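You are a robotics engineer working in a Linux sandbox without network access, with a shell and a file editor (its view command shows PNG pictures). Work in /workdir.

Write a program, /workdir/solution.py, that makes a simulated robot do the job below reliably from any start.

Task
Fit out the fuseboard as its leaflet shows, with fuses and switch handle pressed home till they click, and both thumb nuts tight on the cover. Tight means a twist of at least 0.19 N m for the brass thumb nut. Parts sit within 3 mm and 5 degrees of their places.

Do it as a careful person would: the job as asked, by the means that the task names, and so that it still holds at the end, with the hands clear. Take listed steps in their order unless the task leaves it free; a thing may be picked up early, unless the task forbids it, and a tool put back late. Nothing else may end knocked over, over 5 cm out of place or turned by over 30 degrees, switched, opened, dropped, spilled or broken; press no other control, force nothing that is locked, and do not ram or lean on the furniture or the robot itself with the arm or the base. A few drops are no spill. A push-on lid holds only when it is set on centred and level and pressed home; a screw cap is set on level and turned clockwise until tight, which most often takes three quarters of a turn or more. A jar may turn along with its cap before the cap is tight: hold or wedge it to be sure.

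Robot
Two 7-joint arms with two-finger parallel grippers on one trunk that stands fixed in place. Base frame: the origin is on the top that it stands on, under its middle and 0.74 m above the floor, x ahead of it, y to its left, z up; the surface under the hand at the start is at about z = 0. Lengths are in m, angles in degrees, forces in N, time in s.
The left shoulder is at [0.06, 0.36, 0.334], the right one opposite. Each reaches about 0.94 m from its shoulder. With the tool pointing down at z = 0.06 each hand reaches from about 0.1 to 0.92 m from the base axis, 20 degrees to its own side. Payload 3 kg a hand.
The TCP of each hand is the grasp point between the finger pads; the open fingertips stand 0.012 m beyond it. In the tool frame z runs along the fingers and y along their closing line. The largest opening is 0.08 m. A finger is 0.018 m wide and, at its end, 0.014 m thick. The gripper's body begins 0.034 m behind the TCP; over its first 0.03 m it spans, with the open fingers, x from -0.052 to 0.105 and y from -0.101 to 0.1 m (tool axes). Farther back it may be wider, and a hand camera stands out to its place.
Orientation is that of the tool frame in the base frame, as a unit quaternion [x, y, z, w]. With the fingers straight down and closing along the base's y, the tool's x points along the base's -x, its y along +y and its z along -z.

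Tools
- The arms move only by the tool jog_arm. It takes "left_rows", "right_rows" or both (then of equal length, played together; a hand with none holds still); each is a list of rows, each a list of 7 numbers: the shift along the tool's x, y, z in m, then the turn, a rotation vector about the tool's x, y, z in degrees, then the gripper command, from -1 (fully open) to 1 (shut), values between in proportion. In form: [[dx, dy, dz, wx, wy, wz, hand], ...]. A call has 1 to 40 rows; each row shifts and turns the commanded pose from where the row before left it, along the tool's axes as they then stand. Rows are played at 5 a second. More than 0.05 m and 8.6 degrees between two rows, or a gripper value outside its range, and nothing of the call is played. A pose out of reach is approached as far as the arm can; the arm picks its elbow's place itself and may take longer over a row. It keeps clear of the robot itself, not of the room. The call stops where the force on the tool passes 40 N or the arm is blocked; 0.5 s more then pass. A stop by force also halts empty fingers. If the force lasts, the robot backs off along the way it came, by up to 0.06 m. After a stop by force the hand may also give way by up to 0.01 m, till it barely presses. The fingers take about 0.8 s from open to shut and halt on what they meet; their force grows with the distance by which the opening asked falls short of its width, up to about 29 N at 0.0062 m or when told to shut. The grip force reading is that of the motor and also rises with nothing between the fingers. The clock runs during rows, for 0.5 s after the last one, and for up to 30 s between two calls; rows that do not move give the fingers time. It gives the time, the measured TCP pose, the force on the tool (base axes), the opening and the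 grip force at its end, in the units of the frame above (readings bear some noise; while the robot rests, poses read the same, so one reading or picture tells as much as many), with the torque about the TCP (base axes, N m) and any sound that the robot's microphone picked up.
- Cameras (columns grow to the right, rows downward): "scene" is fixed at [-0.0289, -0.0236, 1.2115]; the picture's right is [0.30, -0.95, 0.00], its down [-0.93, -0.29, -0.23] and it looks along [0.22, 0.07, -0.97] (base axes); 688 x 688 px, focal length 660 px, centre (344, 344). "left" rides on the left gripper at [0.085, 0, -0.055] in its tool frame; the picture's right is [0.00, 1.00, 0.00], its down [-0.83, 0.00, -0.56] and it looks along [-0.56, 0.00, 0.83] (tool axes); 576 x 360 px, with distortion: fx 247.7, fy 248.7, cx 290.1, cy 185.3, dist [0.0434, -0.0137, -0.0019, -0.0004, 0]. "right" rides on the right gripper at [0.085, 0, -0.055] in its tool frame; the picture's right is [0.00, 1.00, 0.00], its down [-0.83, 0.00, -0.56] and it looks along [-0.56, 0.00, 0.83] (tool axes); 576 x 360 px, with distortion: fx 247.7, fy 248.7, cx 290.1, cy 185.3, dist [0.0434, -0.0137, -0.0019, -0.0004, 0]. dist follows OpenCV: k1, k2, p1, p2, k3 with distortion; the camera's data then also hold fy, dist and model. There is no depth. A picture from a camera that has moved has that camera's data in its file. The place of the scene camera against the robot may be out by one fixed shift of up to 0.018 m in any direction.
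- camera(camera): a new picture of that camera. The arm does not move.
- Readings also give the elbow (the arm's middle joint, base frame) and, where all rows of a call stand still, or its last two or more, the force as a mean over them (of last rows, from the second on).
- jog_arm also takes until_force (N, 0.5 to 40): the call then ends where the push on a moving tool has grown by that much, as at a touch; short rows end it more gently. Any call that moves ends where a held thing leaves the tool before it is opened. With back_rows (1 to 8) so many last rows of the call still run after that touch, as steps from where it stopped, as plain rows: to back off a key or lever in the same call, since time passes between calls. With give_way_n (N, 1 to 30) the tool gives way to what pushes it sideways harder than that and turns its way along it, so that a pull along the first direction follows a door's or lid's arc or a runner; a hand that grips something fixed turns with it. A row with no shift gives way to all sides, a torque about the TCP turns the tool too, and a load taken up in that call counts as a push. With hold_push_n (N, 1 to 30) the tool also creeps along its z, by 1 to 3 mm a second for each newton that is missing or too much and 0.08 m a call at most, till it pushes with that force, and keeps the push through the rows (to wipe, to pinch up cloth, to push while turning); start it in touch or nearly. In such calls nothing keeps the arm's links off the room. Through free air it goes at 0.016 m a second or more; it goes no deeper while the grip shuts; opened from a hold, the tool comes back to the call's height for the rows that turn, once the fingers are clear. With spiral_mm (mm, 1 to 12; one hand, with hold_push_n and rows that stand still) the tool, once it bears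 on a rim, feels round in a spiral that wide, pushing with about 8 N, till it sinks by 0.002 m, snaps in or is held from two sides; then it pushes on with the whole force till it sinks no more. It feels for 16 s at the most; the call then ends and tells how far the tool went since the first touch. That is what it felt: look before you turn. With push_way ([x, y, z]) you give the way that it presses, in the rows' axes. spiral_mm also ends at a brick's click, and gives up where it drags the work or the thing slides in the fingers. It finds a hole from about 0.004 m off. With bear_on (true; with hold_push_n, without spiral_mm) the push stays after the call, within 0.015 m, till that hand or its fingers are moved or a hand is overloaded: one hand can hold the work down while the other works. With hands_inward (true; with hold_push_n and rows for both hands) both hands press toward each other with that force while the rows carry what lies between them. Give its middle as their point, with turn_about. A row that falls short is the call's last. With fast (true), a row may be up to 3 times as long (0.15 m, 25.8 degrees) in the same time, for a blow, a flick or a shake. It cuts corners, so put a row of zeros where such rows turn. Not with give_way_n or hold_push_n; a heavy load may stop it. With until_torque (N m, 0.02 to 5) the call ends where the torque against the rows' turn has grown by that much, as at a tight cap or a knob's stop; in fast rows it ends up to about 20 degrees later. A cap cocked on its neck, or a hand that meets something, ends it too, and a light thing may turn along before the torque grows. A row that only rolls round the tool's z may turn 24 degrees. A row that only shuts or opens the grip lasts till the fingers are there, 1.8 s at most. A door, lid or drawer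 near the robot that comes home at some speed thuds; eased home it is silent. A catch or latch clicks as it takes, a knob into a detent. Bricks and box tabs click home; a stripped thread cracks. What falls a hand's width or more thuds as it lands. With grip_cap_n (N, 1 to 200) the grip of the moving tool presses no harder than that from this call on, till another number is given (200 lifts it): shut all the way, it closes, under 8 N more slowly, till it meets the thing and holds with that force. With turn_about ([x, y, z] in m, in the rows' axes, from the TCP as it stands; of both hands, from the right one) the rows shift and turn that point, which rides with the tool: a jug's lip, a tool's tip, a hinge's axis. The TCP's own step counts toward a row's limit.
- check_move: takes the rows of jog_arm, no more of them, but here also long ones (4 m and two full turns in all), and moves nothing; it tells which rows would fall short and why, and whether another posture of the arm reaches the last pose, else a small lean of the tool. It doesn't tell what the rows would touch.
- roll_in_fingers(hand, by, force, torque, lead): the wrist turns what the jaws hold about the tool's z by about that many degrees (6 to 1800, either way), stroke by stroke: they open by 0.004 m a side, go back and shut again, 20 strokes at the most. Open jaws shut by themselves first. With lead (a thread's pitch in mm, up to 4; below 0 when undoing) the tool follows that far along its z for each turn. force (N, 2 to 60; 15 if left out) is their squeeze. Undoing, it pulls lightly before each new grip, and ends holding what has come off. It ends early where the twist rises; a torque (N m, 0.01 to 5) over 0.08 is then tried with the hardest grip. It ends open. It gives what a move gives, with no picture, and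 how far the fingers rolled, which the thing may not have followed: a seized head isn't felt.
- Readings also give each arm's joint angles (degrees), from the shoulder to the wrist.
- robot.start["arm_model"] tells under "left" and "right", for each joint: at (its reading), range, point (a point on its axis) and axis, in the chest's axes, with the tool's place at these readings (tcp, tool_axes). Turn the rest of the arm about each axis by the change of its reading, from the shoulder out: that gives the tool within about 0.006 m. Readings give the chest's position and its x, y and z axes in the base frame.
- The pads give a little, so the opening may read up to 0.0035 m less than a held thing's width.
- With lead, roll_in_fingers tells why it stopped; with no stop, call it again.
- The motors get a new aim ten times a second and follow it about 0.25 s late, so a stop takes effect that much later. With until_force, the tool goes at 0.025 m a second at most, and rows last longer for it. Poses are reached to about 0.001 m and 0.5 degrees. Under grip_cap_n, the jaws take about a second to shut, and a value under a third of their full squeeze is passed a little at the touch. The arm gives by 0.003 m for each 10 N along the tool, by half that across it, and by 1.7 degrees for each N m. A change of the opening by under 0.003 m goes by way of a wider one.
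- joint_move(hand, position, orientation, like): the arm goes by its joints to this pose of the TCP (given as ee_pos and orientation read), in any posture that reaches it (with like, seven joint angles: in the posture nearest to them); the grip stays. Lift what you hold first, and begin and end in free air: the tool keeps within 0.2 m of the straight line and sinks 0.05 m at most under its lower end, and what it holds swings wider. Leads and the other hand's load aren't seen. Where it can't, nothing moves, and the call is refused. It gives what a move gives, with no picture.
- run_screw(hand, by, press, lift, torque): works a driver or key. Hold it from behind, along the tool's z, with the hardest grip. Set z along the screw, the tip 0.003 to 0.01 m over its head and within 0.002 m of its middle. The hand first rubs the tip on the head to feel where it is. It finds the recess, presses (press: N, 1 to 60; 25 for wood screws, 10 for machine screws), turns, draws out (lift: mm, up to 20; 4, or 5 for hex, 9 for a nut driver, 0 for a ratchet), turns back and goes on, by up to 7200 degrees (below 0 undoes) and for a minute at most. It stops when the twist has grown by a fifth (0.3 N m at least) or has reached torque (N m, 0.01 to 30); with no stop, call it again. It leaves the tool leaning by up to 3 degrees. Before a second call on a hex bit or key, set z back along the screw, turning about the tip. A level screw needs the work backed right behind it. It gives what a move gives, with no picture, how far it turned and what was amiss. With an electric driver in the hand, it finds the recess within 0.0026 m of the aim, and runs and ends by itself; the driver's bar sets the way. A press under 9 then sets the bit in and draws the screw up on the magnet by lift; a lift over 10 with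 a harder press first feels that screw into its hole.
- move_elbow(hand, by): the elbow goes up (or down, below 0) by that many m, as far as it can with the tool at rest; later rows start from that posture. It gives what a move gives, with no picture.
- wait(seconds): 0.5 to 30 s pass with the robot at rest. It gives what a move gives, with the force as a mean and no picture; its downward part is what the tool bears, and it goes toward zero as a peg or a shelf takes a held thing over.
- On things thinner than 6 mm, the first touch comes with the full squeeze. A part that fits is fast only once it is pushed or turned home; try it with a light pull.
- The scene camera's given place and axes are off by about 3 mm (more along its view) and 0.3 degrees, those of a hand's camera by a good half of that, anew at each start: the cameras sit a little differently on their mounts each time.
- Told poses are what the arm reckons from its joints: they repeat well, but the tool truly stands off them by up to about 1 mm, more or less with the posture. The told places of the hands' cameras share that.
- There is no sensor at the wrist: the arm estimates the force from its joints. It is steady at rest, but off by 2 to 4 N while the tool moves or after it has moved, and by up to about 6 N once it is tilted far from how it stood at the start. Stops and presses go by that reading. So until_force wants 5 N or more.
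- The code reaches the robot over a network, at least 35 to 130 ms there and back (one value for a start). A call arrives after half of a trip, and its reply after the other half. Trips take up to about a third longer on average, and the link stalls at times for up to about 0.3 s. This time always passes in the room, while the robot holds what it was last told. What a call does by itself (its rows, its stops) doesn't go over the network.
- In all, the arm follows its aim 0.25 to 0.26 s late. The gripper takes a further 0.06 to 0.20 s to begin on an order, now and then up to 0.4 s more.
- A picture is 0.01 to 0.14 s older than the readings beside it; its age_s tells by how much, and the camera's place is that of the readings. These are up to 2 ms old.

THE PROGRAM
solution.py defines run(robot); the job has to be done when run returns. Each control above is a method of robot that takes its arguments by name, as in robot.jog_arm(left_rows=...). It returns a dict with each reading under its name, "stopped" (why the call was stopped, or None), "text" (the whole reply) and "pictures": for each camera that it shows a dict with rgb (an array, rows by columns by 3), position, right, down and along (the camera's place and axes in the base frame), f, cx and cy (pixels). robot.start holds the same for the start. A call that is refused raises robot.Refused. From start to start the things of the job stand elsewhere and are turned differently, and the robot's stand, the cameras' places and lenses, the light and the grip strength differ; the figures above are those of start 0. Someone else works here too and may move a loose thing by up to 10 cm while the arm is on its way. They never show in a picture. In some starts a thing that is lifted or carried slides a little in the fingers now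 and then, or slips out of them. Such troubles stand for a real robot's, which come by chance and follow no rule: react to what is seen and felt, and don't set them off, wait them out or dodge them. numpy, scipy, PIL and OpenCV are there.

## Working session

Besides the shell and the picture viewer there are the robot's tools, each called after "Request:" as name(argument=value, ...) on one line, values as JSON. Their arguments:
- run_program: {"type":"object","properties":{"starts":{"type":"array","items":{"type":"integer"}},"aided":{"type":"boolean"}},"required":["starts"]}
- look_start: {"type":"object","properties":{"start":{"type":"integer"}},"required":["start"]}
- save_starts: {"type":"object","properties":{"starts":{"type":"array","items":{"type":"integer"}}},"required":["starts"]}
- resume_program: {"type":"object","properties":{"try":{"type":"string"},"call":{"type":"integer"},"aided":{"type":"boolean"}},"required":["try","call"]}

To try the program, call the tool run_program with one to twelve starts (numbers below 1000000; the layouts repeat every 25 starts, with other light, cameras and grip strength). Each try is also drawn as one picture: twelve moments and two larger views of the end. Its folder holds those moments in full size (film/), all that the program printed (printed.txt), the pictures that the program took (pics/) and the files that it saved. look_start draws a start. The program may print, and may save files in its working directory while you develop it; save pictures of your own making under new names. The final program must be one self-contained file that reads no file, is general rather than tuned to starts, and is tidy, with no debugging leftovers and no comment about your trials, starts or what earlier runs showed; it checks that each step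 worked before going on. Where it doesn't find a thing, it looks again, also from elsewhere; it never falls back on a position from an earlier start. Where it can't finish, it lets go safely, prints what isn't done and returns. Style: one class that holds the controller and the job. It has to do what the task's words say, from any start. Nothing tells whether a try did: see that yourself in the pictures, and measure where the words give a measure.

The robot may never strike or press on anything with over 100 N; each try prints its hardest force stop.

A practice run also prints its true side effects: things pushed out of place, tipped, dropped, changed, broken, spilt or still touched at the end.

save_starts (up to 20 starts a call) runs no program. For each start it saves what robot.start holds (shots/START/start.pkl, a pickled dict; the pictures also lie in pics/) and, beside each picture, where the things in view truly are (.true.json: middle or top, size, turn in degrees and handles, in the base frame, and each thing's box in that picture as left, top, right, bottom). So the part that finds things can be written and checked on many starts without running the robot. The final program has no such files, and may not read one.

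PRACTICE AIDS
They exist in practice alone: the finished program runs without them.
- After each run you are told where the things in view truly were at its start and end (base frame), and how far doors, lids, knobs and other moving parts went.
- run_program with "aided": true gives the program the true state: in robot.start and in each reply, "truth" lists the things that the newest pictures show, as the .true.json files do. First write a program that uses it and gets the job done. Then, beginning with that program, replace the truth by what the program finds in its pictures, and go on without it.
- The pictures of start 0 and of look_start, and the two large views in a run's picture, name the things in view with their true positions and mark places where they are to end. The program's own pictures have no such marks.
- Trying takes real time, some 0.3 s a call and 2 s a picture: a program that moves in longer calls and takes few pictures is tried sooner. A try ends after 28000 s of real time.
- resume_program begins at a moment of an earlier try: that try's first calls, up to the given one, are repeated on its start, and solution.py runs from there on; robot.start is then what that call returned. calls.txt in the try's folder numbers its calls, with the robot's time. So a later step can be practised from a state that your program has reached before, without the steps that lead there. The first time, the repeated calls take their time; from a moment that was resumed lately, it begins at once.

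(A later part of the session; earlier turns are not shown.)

```bash
cd /workdir; ls; ls src dev tmp | head -80; wc -l src/*.py; cat src/a_head.py src/b_shapes.py
```

```text
dev
pics
runs
shots
solution.py
src
start0
tmp
dev:
base.py
data.py
e1.py
e2.py
e3.py
e4.py
e5.py
e6.py
geo.py
kin0.py
lib.py
measure.py

src:
a_head.py
b_shapes.py
c_see.py
d_find.py
e_class.py

tmp:
M.pkl
a.png
b.png
ba.py
big0.pkl
big1.pkl
big10.pkl
big11.pkl
big12.pkl
big13.pkl
big14.pkl
big15.pkl
big16.pkl
big17.pkl
big18.pkl
big19.pkl
big2.pkl
big20.pkl
big21.pkl
big22.pkl
big23.pkl
big24.pkl
big3.pkl
big4.pkl
big5.pkl
big6.pkl
big7.pkl
big8.pkl
big9.pkl
c.png
col.py
crops.py
fake.py
h.png
lay.png
leaf.py
m0.png
m1.png
m1.py
m2.png
m2.py
m3.png
m3.py
m4.png
mm.py
mont.py
n.png
o1.py
o1.txt
o2.py
o2.txt
offL.npy
ov.py
pk.py
pole.py
qb.pkl
qb2.pkl
reach.py
  270 src/a_head.py
  119 src/b_shapes.py
  229 src/c_see.py
  164 src/d_find.py
  651 src/e_class.py
 1433 total
"""Fits out the fuseboard: shields, fuse carriers, switch handle, cover and thumb nuts.

The hand cameras find every thing by fitting its known shape to the edges in their pictures. Grasps and
paths are planned against boxes that stand for the things and the robot. Each part is measured in the
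fingers, against the board in the same picture, just before it is seated.
Lengths are in metres, except in the tables of shapes, which are in millimetres.
"""
from itertools import product
from types import SimpleNamespace

import cv2
import numpy as np
from scipy.spatial import ConvexHull
from scipy.spatial.transform import Rotation

MM = 0.001
HANDS = ("left", "right")


# ---------------------------------------------------------------- frames

def frame(rotation=np.eye(3), position=(0, 0, 0)):
    """A 4 x 4 pose, or a stack of them."""
    shape = np.broadcast_shapes(np.shape(rotation)[:-2], np.shape(position)[:-1])
    pose = np.zeros(shape + (4, 4))
    pose[..., :3, :3], pose[..., :3, 3], pose[..., 3, 3] = rotation, position, 1
    return pose


def shift(x=0.0, y=0.0, z=0.0):
    return frame(position=np.stack(np.broadcast_arrays(x, y, z), -1))


def turn(axis, degrees):
    vector = np.radians(degrees)[..., None] * np.eye(3)["xyz".index(axis)]
    return frame(Rotation.from_rotvec(vector).as_matrix())


def twist(six):
    """The pose for a shift and a rotation vector."""
    return frame(Rotation.from_rotvec(six[3:]).as_matrix(), six[:3])


def inverse(pose):
    back = np.swapaxes(pose[..., :3, :3], -1, -2)
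    return frame(back, -(back @ pose[..., :3, 3:])[..., 0])


def apply(pose, points):
    return points @ np.swapaxes(pose[..., :3, :3], -1, -2) + pose[..., None, :3, 3]


def unit(vectors):
    return vectors / np.maximum(np.linalg.norm(vectors, axis=-1, keepdims=True), 1e-12)


def apart(a, b):
    return np.linalg.norm(a[..., :3, 3] - b[..., :3, 3], axis=-1)


def angle(a, b):
    trace = (a[..., :3, :3] * b[..., :3, :3]).sum((-1, -2))
    return np.degrees(np.arccos(np.clip((trace - 1) / 2, -1, 1)))


def lean(pose):
    """How far the pose's z axis is from upright, in degrees."""
    return np.degrees(np.arccos(np.clip(pose[..., 2, 2], -1, 1)))


def heading(pose):
    return np.degrees(np.arctan2(pose[..., 1, 0], pose[..., 0, 0]))


def pointing_down(position, yaw, pitch=0.0):
    """A tool pose; a positive pitch raises the camera's side of the hand."""
    return frame(position=position) @ turn("z", yaw) @ turn("y", 180.0 + np.asarray(pitch))


def between(a, b, fractions):
    """Poses on the straight way from one pose to another."""
    swing = Rotation.from_matrix(b[:3, :3] @ a[:3, :3].T).as_rotvec() * fractions[:, None]
    return frame(Rotation.from_rotvec(swing).as_matrix() @ a[:3, :3], a[:3, 3] + fractions[:, None] * (b - a)[:3, 3])


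def raised(pose, height):
    return shift(z=height) @ pose


def jog_rows(poses, step, command):
    """Rows that lead through the poses in straight lines, by at most one step or 8 degrees a row."""
    path = [poses[0]]
    for a, b in zip(poses, poses[1:]):
        count = int(max(apart(a, b) / step, angle(a, b) / 8)) + 1
        path.extend(between(a, b, np.arange(1, count + 1) / count))
    moves = inverse(np.array(path[:-1])) @ np.array(path[1:])
    turns = Rotation.from_matrix(moves[:, :3, :3]).as_rotvec(degrees=True)
    return np.column_stack([moves[:, :3, 3], turns, np.full(len(moves), command)]).tolist()


# ---------------------------------------------------------------- collision boxes

def box(x, y, z, radius=0.0, pose=np.eye(4)):
    """A box over three ranges in mm, grown by a radius: its pose (4 rows) and its sizes (last row)."""
    ranges = np.array([x, y, z], float) * MM
    sizes = np.append(abs(ranges[:, 1] - ranges[:, 0]) / 2, radius * MM)
    return np.vstack([pose @ shift(*ranges.mean(1)), sizes])


def capsule(start, end, radius):
    along = unit(end - start)
    across = unit(np.cross(along, [0.31, 0.59, 0.17]))
    pose = frame(np.column_stack([across, np.cross(along, across), along]), start)
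    return box((0, 0), (0, 0), (0, np.linalg.norm(end - start) / MM), radius, pose)


def moved(pose, boxes):
    """The boxes carried by a pose, or by each of a stack of poses."""
    poses = pose[..., None, :, :] @ boxes[..., :4, :]
    return np.concatenate([poses, np.broadcast_to(boxes[..., 4:, :], poses.shape[:-2] + (1, 4))], -2)


def box_gaps(a, b):
    """A tight lower bound on the distance within each pair of boxes, from their separating axes."""
    between = inverse(a[:, :4]) @ b[:, :4]
    axes, offset, size_a, size_b = between[:, :3, :3], between[:, :3, 3], a[:, 4, :3], b[:, 4, :3]
    span = abs(axes)
    faces_a = abs(offset) - size_a - np.einsum("nij,nj->ni", span, size_b)
    faces_b = abs(np.einsum("nij,ni->nj", axes, offset)) - size_b - np.einsum("nij,ni->nj", span, size_a)
    one, two = [1, 2, 0], [2, 0, 1]
    edges = (abs(offset[:, two, None] * axes[:, one] - offset[:, one, None] * axes[:, two])
             - size_a[:, one, None] * span[:, two] - size_a[:, two, None] * span[:, one]
             - size_b[:, None, one] * span[:, :, two] - size_b[:, None, two] * span[:, :, one])
    sine = np.sqrt(np.maximum(1 - axes ** 2, 1e-9))
    gaps = np.where(sine > 0.05, edges / sine, -1).max((1, 2))
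    for faces in (faces_a, faces_b):
        gaps = np.maximum(gaps, np.linalg.norm(np.maximum(faces, 0), axis=1) + np.minimum(faces.max(1), 0))
    return gaps - a[:, 4, 3] - b[:, 4, 3]


def clearance(movers, obstacles, enough=0.03):
    """For each set of boxes in a stack, its least distance from the obstacles, capped at enough."""
    flat = movers.reshape(-1, 5, 4)
    outside = abs(apply(inverse(obstacles[:, :4]), flat[:, :3, 3])) - obstacles[:, None, 4, :3]
    rough = np.linalg.norm(np.maximum(outside, 0), axis=2) - obstacles[:, 4, 3:]
    fixed, moving = np.nonzero(rough < np.linalg.norm(flat[:, 4, :3], axis=1) + flat[:, 4, 3] + enough)
    least = np.full(len(flat), float(enough))
    np.minimum.at(least, moving, box_gaps(flat[moving], obstacles[fixed]))
    return least.reshape(movers.shape[:-2]).min(-1)


CAMERA_MOUNT = shift(0.085, 0, -0.055) @ turn("y", -34.17) @ turn("z", 90.0)
NOTHING = np.zeros((0, 5, 4))
TABLE = np.array([box((-2000, 2000), (-2000, 2000), (-500, 0))])
MAST = np.array([box((0, 0), (0, 0), (-50, 40), 53), box((-120, 78), (-29, 29), (84, 108)),
                 capsule(np.array([0, 0, 0.1]), np.array([-0.21, 0, 1.0]), 20)])


def aim_camera(point, distance, yaw, pitch):
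    """The tool pose whose camera looks at a point; at a pitch of 34 degrees it looks straight down."""
    pose = pointing_down((0, 0, 0), yaw, pitch)
    return shift(*(point - (pose @ CAMERA_MOUNT @ shift(z=distance))[:3, 3])) @ pose


def hand_boxes(opening):
    """The hand in the tool frame; the first two boxes are the fingertips."""
    inner = opening / MM / 2
    tips = [box((-9, 9), (side * inner, side * (inner + 14)), (-6, 12)) for side in (1, -1)]
    fingers = [box((-10.5, 10.5), (side * inner, side * (inner + 27)), (-34, -6)) for side in (1, -1)]
    return np.array(tips + fingers + [
        box((-17, 17), (-96, 96), (-60, -39), 5), box((-22, 22), (-93, 93), (-100, -55), 9),
        box((-52, -27), (-16, 16), (-90, -44)), box((20, 90), (-8, 8), (-105, -62)),
        box((-14, 14), (-13, 13), (-26, 0), pose=CAMERA_MOUNT),
        box((0, 0), (0, 0), (-250, -140), 48), box((-45, 30), (-62, 62), (-130, -125), 20)])


# ---------------------------------------------------------------- arm kinematics

REST_POSTURE = np.radians([0, -25, 0, 140, 0, 65, -45])


def arm_chain(model, chest):
    """The joints of an arm, and capsules for its links with the joint that carries each."""
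    point, axis = np.array(model["point"]) + chest, unit(np.array(model["axis"]))
    skew = np.cross(np.eye(3), axis[:, None])
    forearm = axis[4] * np.sign(axis[4] @ (point[4] - point[3]))
    foot = point[0] * [1, 1, 0]
    links = [(0, capsule(point[1] - 0.07 * axis[1], point[1] + 0.07 * axis[1], 62)),
             (1, capsule(point[1], point[2], 62)),
             (2, capsule(point[3] - 0.06 * axis[3], point[3] + 0.06 * axis[3], 62)),
             (4, capsule(point[4] - 0.36 * forearm, point[4] - 0.2 * forearm, 60)),
             (4, capsule(point[4] - 0.2 * forearm + 0.04 * axis[5], point[4] + 0.075 * axis[5], 48)),
             (4, capsule(point[4] - 0.005 * axis[5], point[4] + 0.075 * axis[5], 52))]
    base = [box((0, 0), (0, 0), (-50, 60), 72, shift(*foot)), capsule(foot, point[0], 60),
            box((-140, -20), (-80, 80), (0, 20), 14, shift(*foot)), box((-70, 0), (0, 0), (0, 45), 70, shift(*foot))]
    return SimpleNamespace(
        point=point, axis=axis, skew=skew, at=np.radians(model["at"]), limits=np.radians(model["range"]),
        tool=frame(Rotation.from_matrix(np.transpose(model["tool_axes"])).as_matrix(), model["tcp"] + chest),
        carriers=[joint for joint, _ in links], links=np.array([link for _, link in links]), base=np.array(base))


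def joint_motions(arm, postures):
    """How each link has moved from where the arm's model has it."""
    change = (postures - arm.at)[..., None, None]
    rotation = np.eye(3) + np.sin(change) * arm.skew + (1 - np.cos(change)) * (arm.skew @ arm.skew)
    motions = frame(rotation, arm.point - (rotation @ arm.point[..., None])[..., 0])
    for joint in range(1, 7):
        motions[:, joint] = motions[:, joint - 1] @ motions[:, joint]
    return motions


def tool_poses(arm, postures):
    return joint_motions(arm, postures)[:, 6] @ arm.tool


def link_boxes(arm, postures):
    return moved(joint_motions(arm, postures)[:, arm.carriers], arm.links[:, None])[:, :, 0]


def solve_postures(arm, targets, seeds, rounds=30):
    """Damped least squares from each seed to its target; gives the postures and which of them got there."""
    postures = seeds.copy()
    for _ in range(rounds):
        motions = joint_motions(arm, postures)
        tools = motions[:, 6] @ arm.tool
        points = apply(motions, arm.point[:, None])[:, :, 0]
        axes = (motions[..., :3, :3] @ arm.axis[..., None])[..., 0]
        swing = targets[..., :3, :3] @ tools[:, :3, :3].transpose(0, 2, 1)
        sine = (swing - swing.transpose(0, 2, 1))[:, [2, 0, 1], [1, 2, 0]]
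        error = np.hstack([targets[..., :3, 3] - tools[:, :3, 3],
                           0.3 * unit(sine) * np.radians(angle(targets, tools))[:, None]])
        size = np.linalg.norm(error, axis=1)
        rates = np.concatenate([np.cross(axes, tools[:, None, :3, 3] - points), 0.3 * axes], 2)
        room = np.minimum(postures - arm.limits[:, 0], arm.limits[:, 1] - postures)
        weighted = rates * np.clip(room / 0.3, 0.02, 1)[..., None]
        damping = (2e-6 + 0.05 * size ** 2)[:, None, None] * np.eye(6)
        step = (weighted @ np.linalg.solve(rates.transpose(0, 2, 1) @ weighted + damping, error[..., None]))[..., 0]
        step /= np.maximum(1, abs(step).max(1, keepdims=True) / 0.5)
        postures = np.clip(postures + step, arm.limits[:, 0] + 0.035, arm.limits[:, 1] - 0.035)
    return postures, size < 0.0005


def seed_postures(arm, target):
    """Postures that face the target, with the elbow and the wrist swung various ways."""
    offset = target[:3, 3] - arm.point[0]
    facing = np.arctan2(offset[1], offset[0]) * arm.axis[0, 2]
    seeds = np.radians([[-swing, 5, swing, 150, roll, 30, -45] for swing in (0, -40, 40, -80, 80)
                        for roll in ((0, -130, 130) if abs(swing) < 50 else (0,))])
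    seeds[:, 0] += facing
    spins = np.radians(np.arange(-195, 110, 30))
    spun = np.repeat(seeds[:, None], len(spins), 1)
    spun[..., 6] = spins
    misfit = angle(tool_poses(arm, spun.reshape(-1, 7)), target).reshape(len(seeds), -1)
    return spun[np.arange(len(seeds)), misfit.argmin(1)]


def awkwardness(arm, postures):
    """Grows away from the rest posture, near a joint's end and near a straight wrist."""
    room = np.minimum(postures - arm.limits[:, 0], arm.limits[:, 1] - postures)
    return ((postures - REST_POSTURE) ** 2 @ [0.02, 0.1, 0.3, 0.02, 0.25, 0.05, 0.05]
            + (np.maximum(1 - room / 0.2, 0) ** 2).sum(-1) * 2 + 3 * np.exp(-(postures[..., 5] / 0.25) ** 2))


def own_clearance(arm, postures, hand):
    """How far the hand and the wrist stay from the rest of their own arm."""
    links = link_boxes(arm, postures)
    outer = np.concatenate([moved(tool_poses(arm, postures), hand[4:]), links[:, 4:]], 1)
    pairs = np.array(list(product(range(outer.shape[1]), (0, 1))) + [(1, 3), (1, 4), (4, 3), (4, 4)])
    gaps = box_gaps(outer[:, pairs[:, 0]].reshape(-1, 5, 4), links[:, pairs[:, 1]].reshape(-1, 5, 4))
    return np.minimum(gaps.reshape(len(postures), -1).min(1), clearance(outer, arm.base))


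# ---------------------------------------------------------------- shapes

def rim(half_x, half_y, corner, z, at=(0, 0)):
    """A level rectangle with rounded corners, or a circle, as a ring of points."""
    steps = 1 if corner == 0 else 3 if corner < 3 else 7
    arcs = np.radians(np.arange(4)[:, None] * 90 + np.linspace(0, 90, steps))
    centres = np.array([[1, 1], [-1, 1], [-1, -1], [1, -1]]) * [half_x - corner, half_y - corner] + at
    points = (centres[:, None] + corner * np.stack([np.cos(arcs), np.sin(arcs)], -1)).reshape(-1, 2)
    return np.column_stack([points, np.full(len(points), z)]) * MM


def solid(half_x, half_y, z, at=(0, 0), corner=0.0, bevel=(0.0, 0.0), painted=True, pose=np.eye(4)):
    """An upright block or cylinder, bevelled below and above; painted if it has the thing's own colour."""
    rings = [rim(half_x - inset * size, half_y - inset * size, max(corner - inset * size, 0.1 * (corner > 0)),
                 end + inward * rise * size, at)
             for end, inward, size in zip(z, (1, -1), bevel) for inset, rise in ((0, 1), (0.29, 0.29), (1, 0))]
    bounds = box((at[0] - half_x, at[0] + half_x), (at[1] - half_y, at[1] + half_y), z, pose=pose)
    return SimpleNamespace(points=apply(pose, np.unique(np.vstack(rings).round(8), axis=0)), box=bounds,
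                           painted=painted)


def make_shape(solids, marks=(), step=2.5, rests=(np.eye(4),), spin=180):
    """Points along the edges of the solids and round the marks (holes, labels) on their level faces.

    rests are the ways it can lie on a table, and spin is the turn that brings it onto itself when upright.
    """
    edges = []
    for owner, part in enumerate(solids):
        hull = ConvexHull(part.points)
        for face, corner in product(range(len(hull.simplices)), range(3)):
            other = hull.neighbors[face, corner]
            normals = hull.equations[[face, other], :3]
            if other > face and normals[0] @ normals[1] < 0.9995:
                ends = part.points[np.delete(hull.simplices[face], corner)]
                edges.append((ends, normals, normals.sum(0), owner, part.painted, False))
    for ring, facing in marks:
        for ends in zip(ring, np.roll(ring, 1, 0)):
            edges.append((np.array(ends), [[0, 0, facing]] * 2, ring.mean(0) - np.mean(ends, 0), -1, True, True))
    samples = []
    for (start, end), *rest in edges:
        length = np.linalg.norm(end - start) / MM
        count = max(1, round(length / step)) * (length > 0.8)
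        samples += [(start + (end - start) * (k + 0.5) / count, unit(end - start), length / count * MM, *rest)
                    for k in range(count)]
    points, tangents, lengths, normals, outward, owners, painted, marked = map(np.array, zip(*samples))
    corners = np.vstack([part.points for part in solids])
    return SimpleNamespace(
        points=points, tangents=tangents, lengths=lengths, normals=normals, outward=outward, owners=owners,
        painted=painted, marked=marked, sharp=marked | ((normals[:, 0] * normals[:, 1]).sum(1) < 0.6),
        boxes=np.array([part.box for part in solids]), coloured=np.array([part.painted for part in solids]),
        corners=corners, spin=spin,
        centre=(corners.min(0) + corners.max(0)) / 2, size=np.ptp(corners, axis=0),
        rests=[shift(z=-apply(rest, corners)[:, 2].min()) @ rest for rest in rests])


WAYS = np.arange(6) * 32.0 - 110
DOTS = np.array([(x - 9.5, -48.1, 59.55) for x in WAYS])
STUDS = (-140.0, 80.0)
ON_SIDE, ON_END, UPSIDE_DOWN = turn("y", 90.0), turn("x", 90.0), turn("y", 180.0)
SHAPES = {
    "shield": make_shape(
        [solid(13.55, 26.1, (0, 16), corner=2.1)],
        [(rim(7.1, 4.8, 0, z, (0, y)), facing) for y in (-14, 14) for z, facing in ((16, 1), (0, -1))],
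        rests=[np.eye(4), ON_SIDE, ON_END]),
    "carrier": make_shape(
        [solid(8.9, 20.35, (20, 38.8), corner=1.8, bevel=(0, 1.3)),
         solid(11.55, 22, (11, 20), corner=1.8, bevel=(1.7, 1.7))]
        + [solid(3.5, 1.2, (0, 11), (0, y), painted=False) for y in (-14, 14)],
        rests=[np.eye(4), turn("y", 97.0), turn("x", 95.0), UPSIDE_DOWN]),
    "handle": make_shape(
        [solid(14.2, 8, (0, 23.1), corner=1.0, bevel=(0, 2.0))], [(rim(5.3, 4.15, 0, 0), -1)],
        rests=[np.eye(4), ON_SIDE, ON_END, UPSIDE_DOWN]),
    "nut": make_shape(
        [solid(12.4, 12.4, (4, 14), corner=12.4), solid(7, 7, (0, 4), corner=7)],
        [(rim(3.3, 3.3, 3.3, z), facing) for z, facing in ((14, 1), (0, -1))],
        rests=[np.eye(4), ON_SIDE, UPSIDE_DOWN], spin=0),
    "cover": make_shape(
        [solid(30, 6, (50, 65)), solid(122.2, 30.5, (0, 50), painted=False)], step=5),
    "board": make_shape(
        [solid(180, 75, (0, 23), bevel=(0, 3)), solid(165, 52.6, (23, 58.5), (0, -2.4), bevel=(0, 4.5)),
         solid(21.3, 25.5, (58.5, 71), (130.2, 0.7)), solid(4, 3, (71, 80.8), (130, 0))]
        + [solid(r, r, z, (x, 0), corner=r) for x in STUDS for r, z in ((5.7, (58.5, 106.4)), (3, (106.4, 119)))]
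        + [solid(6.43, 4.18, (58.5, 70.8), (x, y)) for x in WAYS for y in (-14, 14)],
        [(rim(96.15, 10.1, 0, 59.55, (-30, -43.5)), 1), (rim(23.2, 5.75, 0, 59.55, (130.1, -42)), 1)]
        + [(rim(4.4, 4.4, 4.4, z, (x, y)), 1) for x, y, z in DOTS], step=4),
    "rest": make_shape([solid(125, 30, (0, 8))] + [solid(125, half, (8, 19), (0, y))
                                                   for half, y in ((6.2, -23.8), (10.4, 0), (6.2, 23.8))], step=6),
    "leaflet": make_shape([solid(210, 2, (0, 297), (0, 2), pose=shift(y=-0.0965) @ turn("x", -27.0)),
                           solid(210, 2, (0, 271), (0, -2), pose=shift(y=0.0965) @ turn("x", 12.5)),
                           solid(209, 66, (0, 70), (0, 12)), solid(209, 38, (70, 150), (0, 22))], step=10)}

# Large things seen from above, as patches: paint, height, x range, y range, weight.
PATCHES = {
    "board": [("brown", 58, (-160, 160), (-30, 48), 1), ("white", 59, (-124, 64), (-51, -36), 1),
              ("white", 59, (110, 150), (-46, -38), 0.3), ("white", 59, (-160, 160), (-28, 48), -0.7),
              ("brown", 23, (-180, 180), (-75, 75), 2), ("brown", 23, (-215, 215), (-110, 110), -2)],
    "cover": [("smoky", 50, (-120, 120), (-28, 28), 3), ("smoky", 50, (-145, 145), (-55, 55), -3),
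              ("brown", 65, (-28, 28), (-5, 5), 0.8), ("brown", 65, (-120, 120), (-28, 28), -0.8)],
    "rest": [("wood", 19, (-122, 122), (-29, 29), 1.5), ("wood", 19, (-122, 122), (-7, 7), 0.8),
             ("wood", 19, (-122, 122), (-17, -11), -0.4), ("wood", 19, (-122, 122), (11, 17), -0.4),
             ("table", 0, (-160, 160), (-70, 70), 2), ("table", 0, (-125, 125), (-30, 30), -1)],
    "leaflet": [("paper", 10, (-205, 205), (-96, -86), 0.7), ("paper", 75, (-205, 205), (-65, -50), 0.7),
                ("brown", 135, (-110, 205), (-36, -20), 1), ("table", 0, (-205, 205), (-125, -101), 1)]
    + [("table", 0, xs, (-100, -60), 0.4) for xs in ((-250, -215), (215, 250))]}

# Hue and its half width in degrees, saturation and brightness, all with the table as neutral grey of 1.
PAINTS = {
    "red": (1, 9, (0.42, 2), (0.4, 9)), "orange": (18, 8, (0.52, 2), (0.55, 9)),
    "yellow": (44, 9, (0.48, 2), (0.55, 9)), "brass": (42, 16, (0.3, 2), (0.3, 9)),
    "green": (137, 35, (0.22, 2), (0.25, 9)), "blue": (220, 30, (0.28, 2), (0.3, 9)),
    "white": (0, 360, (-1, 0.22), (1.25, 9)), "brown": (12, 18, (0.12, 0.62), (0.1, 0.8)),
    "smoky": (36, 16, (0.12, 0.38), (0.5, 1.25)), "wood": (30, 7, (0.32, 0.6), (0.9, 9)),
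    "paper": (25, 35, (0.055, 0.25), (0.7, 9)), "table": (0, 360, (-1, 0.07), (0.5, 9))}
FUSE_PAINTS = ("red", "yellow", "green", "blue", "white")
LEVELS = {"board": (23, 58.5, 71), "rest": (8, 19), "cover": (50,)}
GOOD_MATCH, SURE_MATCH = 0.42, 0.58
LEAST_SWEEP = {"board": 1.2, "cover": 1.1, "rest": 1.9, "leaflet": 2.4}
```

```bash
cd /workdir; cat src/c_see.py src/d_find.py
```

```text
# ---------------------------------------------------------------- pictures

def make_view(picture, mount, screens):
    """A picture made ready for measuring; mount.error corrects its camera, screens are the robot's boxes."""
    axes = Rotation.from_matrix(np.column_stack([picture["right"], picture["down"], picture["along"]]))
    lens = np.array([[picture["f"], 0, picture["cx"] - 0.5], [0, picture["fy"], picture["cy"] - 0.5], [0, 0, 1]])
    view = SimpleNamespace(told=frame(axes.as_matrix(), picture["position"]), mount=mount, screens=screens, lens=lens,
                           bend=np.array(picture["dist"], float), extent=np.array(picture["rgb"].shape[1::-1]) - 1)
    image = cv2.GaussianBlur(picture["rgb"].astype(np.float32), (0, 0), 0.6) + 1
    grid = np.mgrid[4:view.extent[0]:8, 4:view.extent[1]:8].reshape(2, -1).T
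    floor = on_level(view, grid, 0.0)
    greys = sample(image, grid[(floor[:, 0] > 0) & (floor[:, 0] < 0.6) & in_sight(view, floor)])
    greys = greys[np.ptp(greys, axis=1) < 0.25 * greys.max(1, initial=0)]
    if len(greys) > 150:
        mount.table = np.median(greys[:, 1]) * np.median(greys / greys[:, 1:2], axis=0)
    view.image = image / mount.table.astype(np.float32)
    view.hsv = cv2.cvtColor(cv2.GaussianBlur(view.image, (0, 0), 0.7), cv2.COLOR_RGB2HSV)
    view.paints = {}
    return view


def paint_map(view, paint):
    """How well each pixel has this paint, from 0 to 1."""
    if paint not in view.paints:
        hue, width, saturations, values = PAINTS[paint]
        h, s, v = cv2.split(view.hsv)
        if paint == "white":
            window = 2 * int(0.04 * view.lens[0, 0] / max(view.told[2, 3], 0.1)) + 1
            v = v / np.maximum(cv2.medianBlur(np.uint8(np.minimum(v, 2.5) * 100), window) / 100, 0.85)
        margins = [(width - abs((h - hue + 180) % 360 - 180)) / 5, (v / values[0] - 1) * 4, (1 - v / values[1]) * 4]
        margins += [side * (s - bound) / min(0.12, abs(bound) / 2) for side, bound in zip((1, -1), saturations)]
        view.paints[paint] = np.clip(np.min(margins, axis=0) + 0.5, 0, 1).astype(np.float32)
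    return view.paints[paint]


def sample(image, pixels):
    flat = pixels.reshape(-1, 2).astype(np.float32)
    rows = np.resize(flat, (len(flat) // 256 + 1, 256, 2))
    values = cv2.remap(image, rows, None, cv2.INTER_LINEAR, borderMode=cv2.BORDER_REPLICATE)
    return values.reshape((-1,) + image.shape[2:])[:len(flat)].reshape(pixels.shape[:-1] + image.shape[2:])


def camera_pose(view):
    return view.told @ view.mount.error


def project(view, points):
    camera = camera_pose(view)
    local = (points - camera[:3, 3]) @ camera[:3, :3]
    x, y = np.clip(local[..., :2] / np.maximum(local[..., 2:], 1e-6), -1.4, 1.4).T
    k1, k2, p1, p2, k3 = view.bend
    square = x * x + y * y
    scale = 1 + square * (k1 + square * (k2 + square * k3)) + 2 * (p1 * y + p2 * x)
    return np.stack([x * scale + p2 * square, y * scale + p1 * square]).T * np.diag(view.lens)[:2] + view.lens[:2, 2]


def on_level(view, pixels, height):
    """Where the pixels' rays come down to this height."""
    flat = cv2.undistortPoints(np.array(pixels, float).reshape(-1, 1, 2), view.lens, view.bend)[:, 0]
    camera = camera_pose(view)
    rays = np.column_stack([flat, np.ones(len(flat))]) @ camera[:3, :3].T
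    return camera[:3, 3] + rays * ((height - camera[2, 3]) / np.minimum(rays[:, 2:], -0.02))


def crossings(eye, points, boxes):
    """For each box and point: where the line from the eye (0) to the point (1) enters it; infinite if nowhere."""
    back = inverse(boxes[:, :4])
    start = apply(back, eye[None])
    way = apply(back, points) - start
    way[abs(way) < 1e-9] = 1e-9
    half = (boxes[:, 4, :3] + 0.8 * boxes[:, 4, 3:] - 0.2 * MM)[:, None] * np.sign(way)
    near, far = ((-half - start) / way).max(2), ((half - start) / way).min(2)
    return np.where((near < far) & (near > 0), near, np.inf)


def in_sight(view, points, screens=NOTHING):
    """Which points are in the picture and neither behind the robot nor behind the screens."""
    pixels = project(view, points)
    seen = ((pixels > 3) & (pixels < view.extent - 3)).all(1)
    if seen.any():
        eye, boxes = camera_pose(view)[:3, 3], np.concatenate([view.screens, screens])
        middle = points[seen].mean(0)
        spread = np.linalg.norm(points[seen] - middle, axis=1).max()
        along = np.clip((boxes[:, :3, 3] - eye) @ (middle - eye) / np.sum((middle - eye) ** 2), 0, 1)
        aside = np.linalg.norm(boxes[:, :3, 3] - eye - along[:, None] * (middle - eye), axis=1)
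        boxes = boxes[aside < spread + np.linalg.norm(boxes[:, 4, :3], axis=1) + 1.4 * boxes[:, 4, 3]]
        seen[seen] = (crossings(eye, points[seen], boxes) > 1).all(0)
    return seen


def outline(view, shape, pose, screens, tops_only=False):
    """The shape's edges that should show in the picture, and which of them bound its paint."""
    eye = apply(inverse(pose), camera_pose(view)[None, :3, 3])[0]
    facing = np.einsum("nij,nj->ni", shape.normals, eye - shape.points) > 0
    upward = facing & (shape.normals @ pose[2, :3] > 0.7)
    border, top = facing[:, 0] != facing[:, 1], upward[:, 0] != upward[:, 1]
    index = np.flatnonzero(border | top | shape.sharp & facing[:, 0])
    entries = crossings(eye, shape.points[index], shape.boxes)
    entries[np.arange(len(shape.boxes))[:, None] == shape.owners[index]] = np.inf
    free = (entries > 1).all(0)
    index, alone = index[free], np.isinf(entries[shape.coloured][:, free]).all(0)
    points = apply(pose, shape.points[index])
    seen = in_sight(view, points, screens)
    share = shape.lengths[index][seen].sum() / shape.lengths[index].sum()
    index, points, alone = index[seen], points[seen], alone[seen]
    steps = np.stack([0 * points, shape.tangents[index], unit(shape.outward[index])]) @ pose[:3, :3].T * 0.1 * MM
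    pixels, along, outward = project(view, points + steps)
    normals = unit((along - pixels)[:, ::-1] * [1, -1])
    normals *= np.where(((outward - pixels) * normals).sum(1, keepdims=True) < 0, -1, 1)
    bounds = shape.painted[index] & (shape.marked[index] | (top[index] if tops_only else border[index] & alone))
    return SimpleNamespace(
        points=points, pixels=pixels, normals=normals, share=share, bounds=bounds,
        lengths=shape.lengths[index] * np.linalg.norm(along - pixels, axis=1) / (0.1 * MM),
        crisp=(border | shape.sharp)[index])


def nearest_edges(view, edges, reach):
    """How far along its normal each edge really lies, in pixels, and how plainly it shows there (0 to 1)."""
    steps = np.arange(-reach - 1, reach + 1.01, 0.5)
    sideways = np.array([-1, 0, 1])[:, None, None] * edges.normals[:, ::-1] * [1, -1]
    strip = sample(view.image, (edges.pixels + sideways)[:, :, None] + steps[:, None] * edges.normals[:, None])
    profile = strip.mean(0)
    across = np.linalg.norm(profile[:, 2:] - profile[:, :-2], axis=2)
    along = np.linalg.norm(strip[2] - strip[0], axis=2)[:, 2:-2] / 2
    before, peak, after = across[:, :-2], across[:, 1:-1], across[:, 2:]
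    plain = np.maximum(peak - along, 0) * (peak >= before) * (peak > after)
    best = (np.sqrt(plain) * np.exp(-(steps[2:-2] / reach) ** 2)).argmax(1)
    before, peak, after, plain = (a[np.arange(len(best)), best] for a in (before, peak, after, plain))
    offset = steps[best + 2] + np.clip(0.25 * (before - after) / np.minimum(before - 2 * peak + after, -1e-6), -1, 1)
    return offset, plain ** 2 / (plain ** 2 + 0.06 ** 2)


def fit_together(views, bodies, reaches, mount_slack=1e-6, axes=np.eye(3)):
    """Moves bodies onto the pictures' edges, and with mount_slack the cameras on their mounts too.

    A body is a shape, its pose, its slack and the boxes that may hide it. A slack says how far it may be
    off: three shifts in mm and three turns in degrees, along the given axes. Gives the bodies' new poses.
    """
    shapes, poses, slacks, screens = map(list, zip(*bodies))
    mounts = list({id(view.mount): view.mount for view in views}.values())
    prior = (np.array(slacks + [np.ones(6) * mount_slack] * len(mounts)) * np.repeat([MM, np.radians(1)], 3)).ravel()
    total = np.zeros(len(prior))
    for reach in reaches:
        pivots = [frame(axes, apply(pose, shape.centre[None])[0]) for shape, pose in zip(shapes, poses)]
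        rates, errors, weights = [], [], []
        for view, k in product(views, range(len(bodies))):
            edges = outline(view, shapes[k], poses[k], screens[k])
            offset, plain = nearest_edges(view, edges, reach)
            camera = camera_pose(view)
            local = apply(inverse(camera), edges.points)
            pull = np.column_stack([edges.normals, -(edges.normals * local[:, :2]).sum(1) / local[:, 2]])
            pull *= view.lens[0, 0] / local[:, 2:]
            own = pull @ camera[:3, :3].T @ axes
            rate = np.zeros((len(pull), len(prior) // 6, 6))
            rate[:, k] = np.hstack([own, np.cross(apply(inverse(pivots[k]), edges.points), own)])
            rate[:, len(bodies) + [mount is view.mount for mount in mounts].index(True)] = -np.hstack(
                [pull, np.cross(local, pull)])
            rates.append(rate.reshape(-1, len(prior)) * prior)
            errors.append(offset)
            weights.append(plain * edges.lengths * np.where(edges.crisp, 0.5, 0.2))
        rates, errors, weights = np.vstack(rates), np.concatenate(errors), np.concatenate(weights)
        step = np.zeros(len(prior))
        for softness in np.array([1, 0.5, 0.3, 0.25]) * reach:
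            weighted = rates.T * weights / (1 + ((errors - rates @ step) / softness) ** 2) ** 2
            step = np.linalg.solve(weighted @ rates + np.eye(len(prior)), weighted @ errors - total)
        total += step
        changes = [twist(change) for change in (step * prior).reshape(-1, 6)]
        poses = [pivot @ change @ inverse(pivot) @ pose for pivot, change, pose in zip(pivots, changes, poses)]
        for mount, change in zip(mounts, changes[len(bodies):]):
            mount.error = mount.error @ change
    return poses


def fit_edges(views, shape, pose, slack, screens, reaches=(4, 3, 2, 2), axes=np.eye(3)):
    return fit_together(views, [(shape, pose, slack, screens)], reaches, axes=axes)[0]


def paint_match(view, edges, paint, shifts=np.zeros((1, 2))):
    """For each shift of the outline: how far the paint lies just inside it and not just outside."""
    pixels, normals, lengths = edges.pixels[edges.bounds], edges.normals[edges.bounds], edges.lengths[edges.bounds]
    if len(pixels) == 0:
        return np.zeros(len(shifts))
    gap = max(1.5, 2 * MM * view.lens[0, 0] / np.linalg.norm(edges.points.mean(0) - view.told[:3, 3]))
    inside, outside = sample(paint_map(view, paint),
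                             pixels + np.array([-gap, gap])[:, None, None, None] * normals + shifts[:, None])
    return (inside - outside) @ lengths / lengths.sum()


def agreement(views, thing, pose, screens):
    """How well the pictures show the thing at this pose (0 to 1), and how much of it they show at all."""
    scores, shares = [0.0], [1e-6]
    for view in views:
        edges = outline(view, thing.shape, pose, screens, thing.paint == "white")
        if edges.share > 0.2:
            offset, plain = nearest_edges(view, edges, 2)
            score = np.average(plain / (1 + offset ** 4), weights=edges.lengths + 1e-9)
            if thing.paint:
                score = np.sqrt(score * max(paint_match(view, edges, thing.paint)[0], 0))
            scores.append(score)
            shares.append(edges.share ** 2)
    return np.average(scores, weights=shares), sum(shares)


def sweep(views, kind):
    """The pose on the table at which a large thing's patches best match all pictures, seen from above."""
    cell, origin = 5 * MM, np.array([-0.1, -0.9])
    grid = np.mgrid[0:200, 0:360].transpose(1, 2, 0) * cell + origin
    maps = {}
    for paint, height in {patch[:2] for patch in PATCHES[kind]}:
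        points = np.column_stack([grid.reshape(-1, 2), np.full(grid.size // 2, height * MM)])
        total, count = np.zeros(len(points)), np.zeros(len(points))
        for view in views:
            seen = in_sight(view, points)
            total[seen] += sample(paint_map(view, paint), project(view, points[seen]))
            count += seen
        maps[paint, height] = (total / np.maximum(count, 1)).reshape(grid.shape[:2]).astype(np.float32)
    found = []
    for yaw in np.arange(0.0, 360, 4):
        local = np.mgrid[-55:56, -55:56].transpose(1, 2, 0) * cell / MM @ turn("z", yaw)[:2, :2]
        score = 0
        for paint, height, xs, ys, weight in PATCHES[kind]:
            depth = np.minimum(local - [xs[0], ys[0]], [xs[1], ys[1]] - local).min(2)
            kernel = np.clip(depth * MM / cell + 0.5, 0, 1)
            score = score + cv2.filter2D(maps[paint, height], -1, kernel * weight / kernel.sum(),
                                         borderType=cv2.BORDER_CONSTANT)
        found.append((score.max(), shift(*grid.reshape(-1, 2)[score.argmax()]) @ turn("z", yaw)))
    return max(found, key=lambda entry: entry[0])


# ---------------------------------------------------------------- finding things

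def boxes_of(things):
    return np.concatenate([np.zeros((0, 5, 4))] + [moved(thing.pose, thing.shape.boxes) for thing in things])


def centre_of(thing, pose=None):
    return apply(thing.pose if pose is None else pose, thing.shape.centre[None])[0]


def blobs(view, paint):
    """The pixels in the middle of those patches of a paint that could be a small part, or two."""
    mask = cv2.medianBlur((paint_map(view, paint) > 0.5).astype(np.uint8), 3)
    _, labels, stats, _ = cv2.connectedComponentsWithStats(mask)
    found = []
    for label in 1 + np.flatnonzero(stats[1:, cv2.CC_STAT_AREA] > 25):
        pixels = np.argwhere(labels == label)[:, ::-1]
        middle = pixels.mean(0)
        point = on_level(view, middle, 0.02)
        area = len(pixels) * (apply(inverse(camera_pose(view)), point)[0, 2] / view.lens[0, 0] / MM) ** 2
        if 120 < area < 7000 and -0.06 < point[0, 0] < 0.85 and abs(point[0, 1]) < 1:
            spreads, ways = np.linalg.eigh(np.cov(pixels.T))
            found += [middle + side * np.sqrt(spreads[1]) * ways[:, 1] for side in ((0, 1, -1) if area > 3000 else (0,))]
    return found


def levels_under(view, pixel, thing, fixtures):
    """The heights on which a part at this pixel could stand: the table's, or those of large things."""
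    levels = []
    for fixture in fixtures:
        for level in LEVELS.get(fixture.kind, ()):
            point = apply(inverse(fixture.pose), on_level(view, pixel, level * MM + thing.shape.centre[2]))[0]
            if (abs(point[:2]) < fixture.shape.size[:2] / 2).all():
                levels.append(level * MM + fixture.pose[2, 3])
    point = on_level(view, pixel, thing.shape.centre[2])
    solid_things = boxes_of([fixture for fixture in fixtures if fixture.kind != "cover"])
    return levels + [0.0] * bool(in_sight(view, point, solid_things)[0])


def guesses(view, pixel, thing, levels):
    """For each way that the part can lie at this pixel, the pose whose outline suits the paint best."""
    shape, found = thing.shape, []
    for level, rest in product(levels, shape.rests):
        height = level + centre_of(thing, rest)[2]
        centre = on_level(view, pixel, height)[0]
        size = view.lens[0, 0] / np.linalg.norm(centre - view.told[:3, 3])
        shifts = np.mgrid[-4:5, -4:5].reshape(2, -1).T * size * (3.5 if thing.paint == "white" else 2.5) * MM
        trials = []
        for yaw in np.arange(0.0, max(shape.spin, 1) if abs(rest[2, 2]) > 0.9 else 360, 18):
            turned = turn("z", yaw) @ rest
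            turned = shift(*-centre_of(thing, turned)) @ turned
            edges = outline(view, shape, shift(*centre) @ turned, NOTHING, thing.paint == "white")
            scores = paint_match(view, edges, thing.paint, shifts) * min(1, edges.share / 0.7)
            trials.append((scores.max(), pixel + shifts[scores.argmax()], turned))
        score, middle, turned = max(trials, key=lambda trial: trial[0])
        found.append((score, shift(*on_level(view, middle, height)[0]) @ turned))
    return found


def settle(views, thing, pose, screens):
    """Fits a thing that lies about at this pose; gives how well the pictures agree, and the fitted pose."""
    views = [view for view in views if in_sight(view, apply(pose, thing.shape.corners[::5])).any()]
    if not views:
        return 0.0, pose
    aloft = apply(pose, thing.shape.corners)[:, 2].min() > 4 * MM
    slack = [5, 5, 3, 4, 4, 8] if aloft else [5, 5, 0.4, 0.05, 0.05, 8]
    if thing.shape.spin == 0 and abs(pose[2, 2]) > 0.9:
        slack[5] = 0.01
    pose = fit_edges(views, thing.shape, pose, slack, screens)
    score, share = agreement(views, thing, pose, screens)
    return score * min(1, 0.5 + 0.5 * share, 0.95 + 0.02 * share) - 0.04 * (lean(pose) > 30) - 0.03 * aloft, pose


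def find_parts(views, wanted, known, hunches=()):
    """Gives a pose to each wanted small part that the pictures show; a hunch is a score, a thing and a pose."""
    fixtures = [thing for thing in known if thing.kind in PATCHES]
    screens = boxes_of([thing for thing in known if thing.kind != "cover"])
    sorts = {(thing.kind, thing.paint): thing for thing in wanted}
    taken = [centre_of(thing) for thing in known if thing.kind not in PATCHES]
    candidates = list(hunches)
    for view, paint in product(views, sorted({thing.paint for thing in wanted})):
        for pixel in blobs(view, paint):
            explained = taken + [centre_of(thing, pose) for score, thing, pose in candidates if score > 0.75]
            if any(np.linalg.norm(on_level(view, pixel, point[2]) - point) < 0.014 for point in explained):
                continue
            rough = [(score, thing, pose) for thing in sorts.values() if thing.paint == paint
                     for score, pose in guesses(view, pixel, thing, levels_under(view, pixel, thing, fixtures))]
            rough.sort(key=lambda entry: -entry[0])
            for score, thing, pose in rough[:5]:
                if score > max(0.3, 0.6 * rough[0][0]):
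                    score, pose = settle(views, thing, pose, screens)
                    candidates.append((score, thing, pose))
    for score, sort, pose in sorted(candidates, key=lambda entry: -entry[0]):
        free = [thing for thing in wanted if thing.pose is None and (thing.kind, thing.paint) == (sort.kind, sort.paint)]
        centre = centre_of(sort, pose)
        if free and score > GOOD_MATCH and all(np.linalg.norm(centre - point) > 0.021 for point in taken):
            thing = min(free, key=lambda thing: thing is not sort)
            thing.pose, thing.score = pose, score
            taken.append(centre)
    return candidates


def read_label(views, board):
    """The colour that the board's label gives for each way; None while a dot has not been in sight."""
    order = []
    for dot in apply(board.pose, DOTS * MM):
        showing = [view for view in views if in_sight(view, dot[None], boxes_of([board]))[0]]
        if not showing:
            return None
        view = min(showing, key=lambda view: np.linalg.norm(view.told[:3, 3] - dot))
        pixels = project(view, dot + rim(1.5, 1.5, 1.5, 0))
        hue, saturation, _ = cv2.cvtColor(sample(view.image, pixels).mean(0)[None, None], cv2.COLOR_RGB2HSV)[0, 0]
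        order.append("white" if saturation < 0.25 else min(
            ("red", "yellow", "green", "blue"), key=lambda paint: abs((PAINTS[paint][0] - hue + 180) % 360 - 180)))
    return order


def pose_in_fingers(view, thing, tool):
    """How well the picture shows a held thing, and the pose at which it does; it may have slid or swung."""
    slides = [twist(np.array([x * MM, 0, z * MM, 0, np.radians(pitch), 0]))
              for x, z, pitch in product(range(-9, 10, 3), range(-6, 13, 3), (0, -10, 10, -22, 22))]
    poses = tool @ np.array(slides) @ thing.hold
    scores = [paint_match(view, outline(view, thing.shape, pose, NOTHING, thing.paint == "white"), thing.paint)[0]
              for pose in poses]
    fits = [fit_edges([view], thing.shape, pose, [2, 0.7, 2, 0.7, 3, 0.7], NOTHING, (6, 4, 3, 2, 2), tool[:3, :3])
            for pose in [tool @ thing.hold, *poses[np.argsort(scores)[-4:]]]]
    return max(((agreement([view], thing, pose, NOTHING)[0] + 0.02 * (pose is fits[0]), pose) for pose in fits),
               key=lambda entry: entry[0])


# ---------------------------------------------------------------- grasps

def crowding(gaps):
    """The cost of a hand that comes so near to something."""
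    return np.where(gaps < 2.4 * MM, np.inf, 2 * np.maximum(1 - gaps / (8 * MM), 0) ** 2)


def grasps_on(shape, pose, pitch):
    """For each line along which the fingers can close on a thing: its width there, tool poses and their costs."""
    is_round = shape.spin == 0
    for spin in np.arange(0.0, 360, 15 if is_round else 90):
        block = pose @ shape.boxes[0, :4] @ turn("z", spin)
        half_x, half_y, half_z = shape.boxes[0, 4, [0, 1, 2] if spin % 180 == 0 else [1, 0, 2]] / MM
        closing = block[:3, 1]
        if abs(closing[2]) > (0.14 if is_round else 0.3):
            continue
        down = unit(closing[2] * closing - [0, 0, 1])
        tool = frame(np.column_stack([np.cross(closing, down), closing, down]), block[:3, 3]) @ turn("y", pitch)
        across, along = np.mgrid[-9:10:3, -18:4:1.5].reshape(2, -1) * MM
        tools = tool @ shift(across, 0, along)
        x, z = np.mgrid[-1:1:21j, -1:1:13j].reshape(2, -1) * [[4 if is_round else min(half_x, 20) - 1], [half_z - 0.5]]
        face = apply(inverse(tools) @ block, np.column_stack([x, 0 * x, z]) * MM) / MM
        touched = (abs(face[..., 0]) <= 9) & (abs(face[..., 2] - 3) <= 9)
        area = touched.mean(1) * np.ptp(z) * (20 if is_round else np.ptp(x))
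        off_centre = touched @ x / np.maximum(touched.sum(1), 1)
        costs = 2 * (1 - np.minimum(area, 220) / 220) + (off_centre / 5) ** 2 + (across / (15 * MM)) ** 2
        hand, own = hand_boxes(2 * half_y * MM), moved(pose, shape.boxes)
        costs += crowding(np.minimum(clearance(moved(tools, hand[4:]), own),
                                     clearance(moved(tools, hand[:4]), own[1:]) + 1.5 * MM))
        usable = (area > 60) & np.isfinite(costs)
        if usable.any():
            yield 2 * half_y * MM, tools[usable], costs[usable]
```

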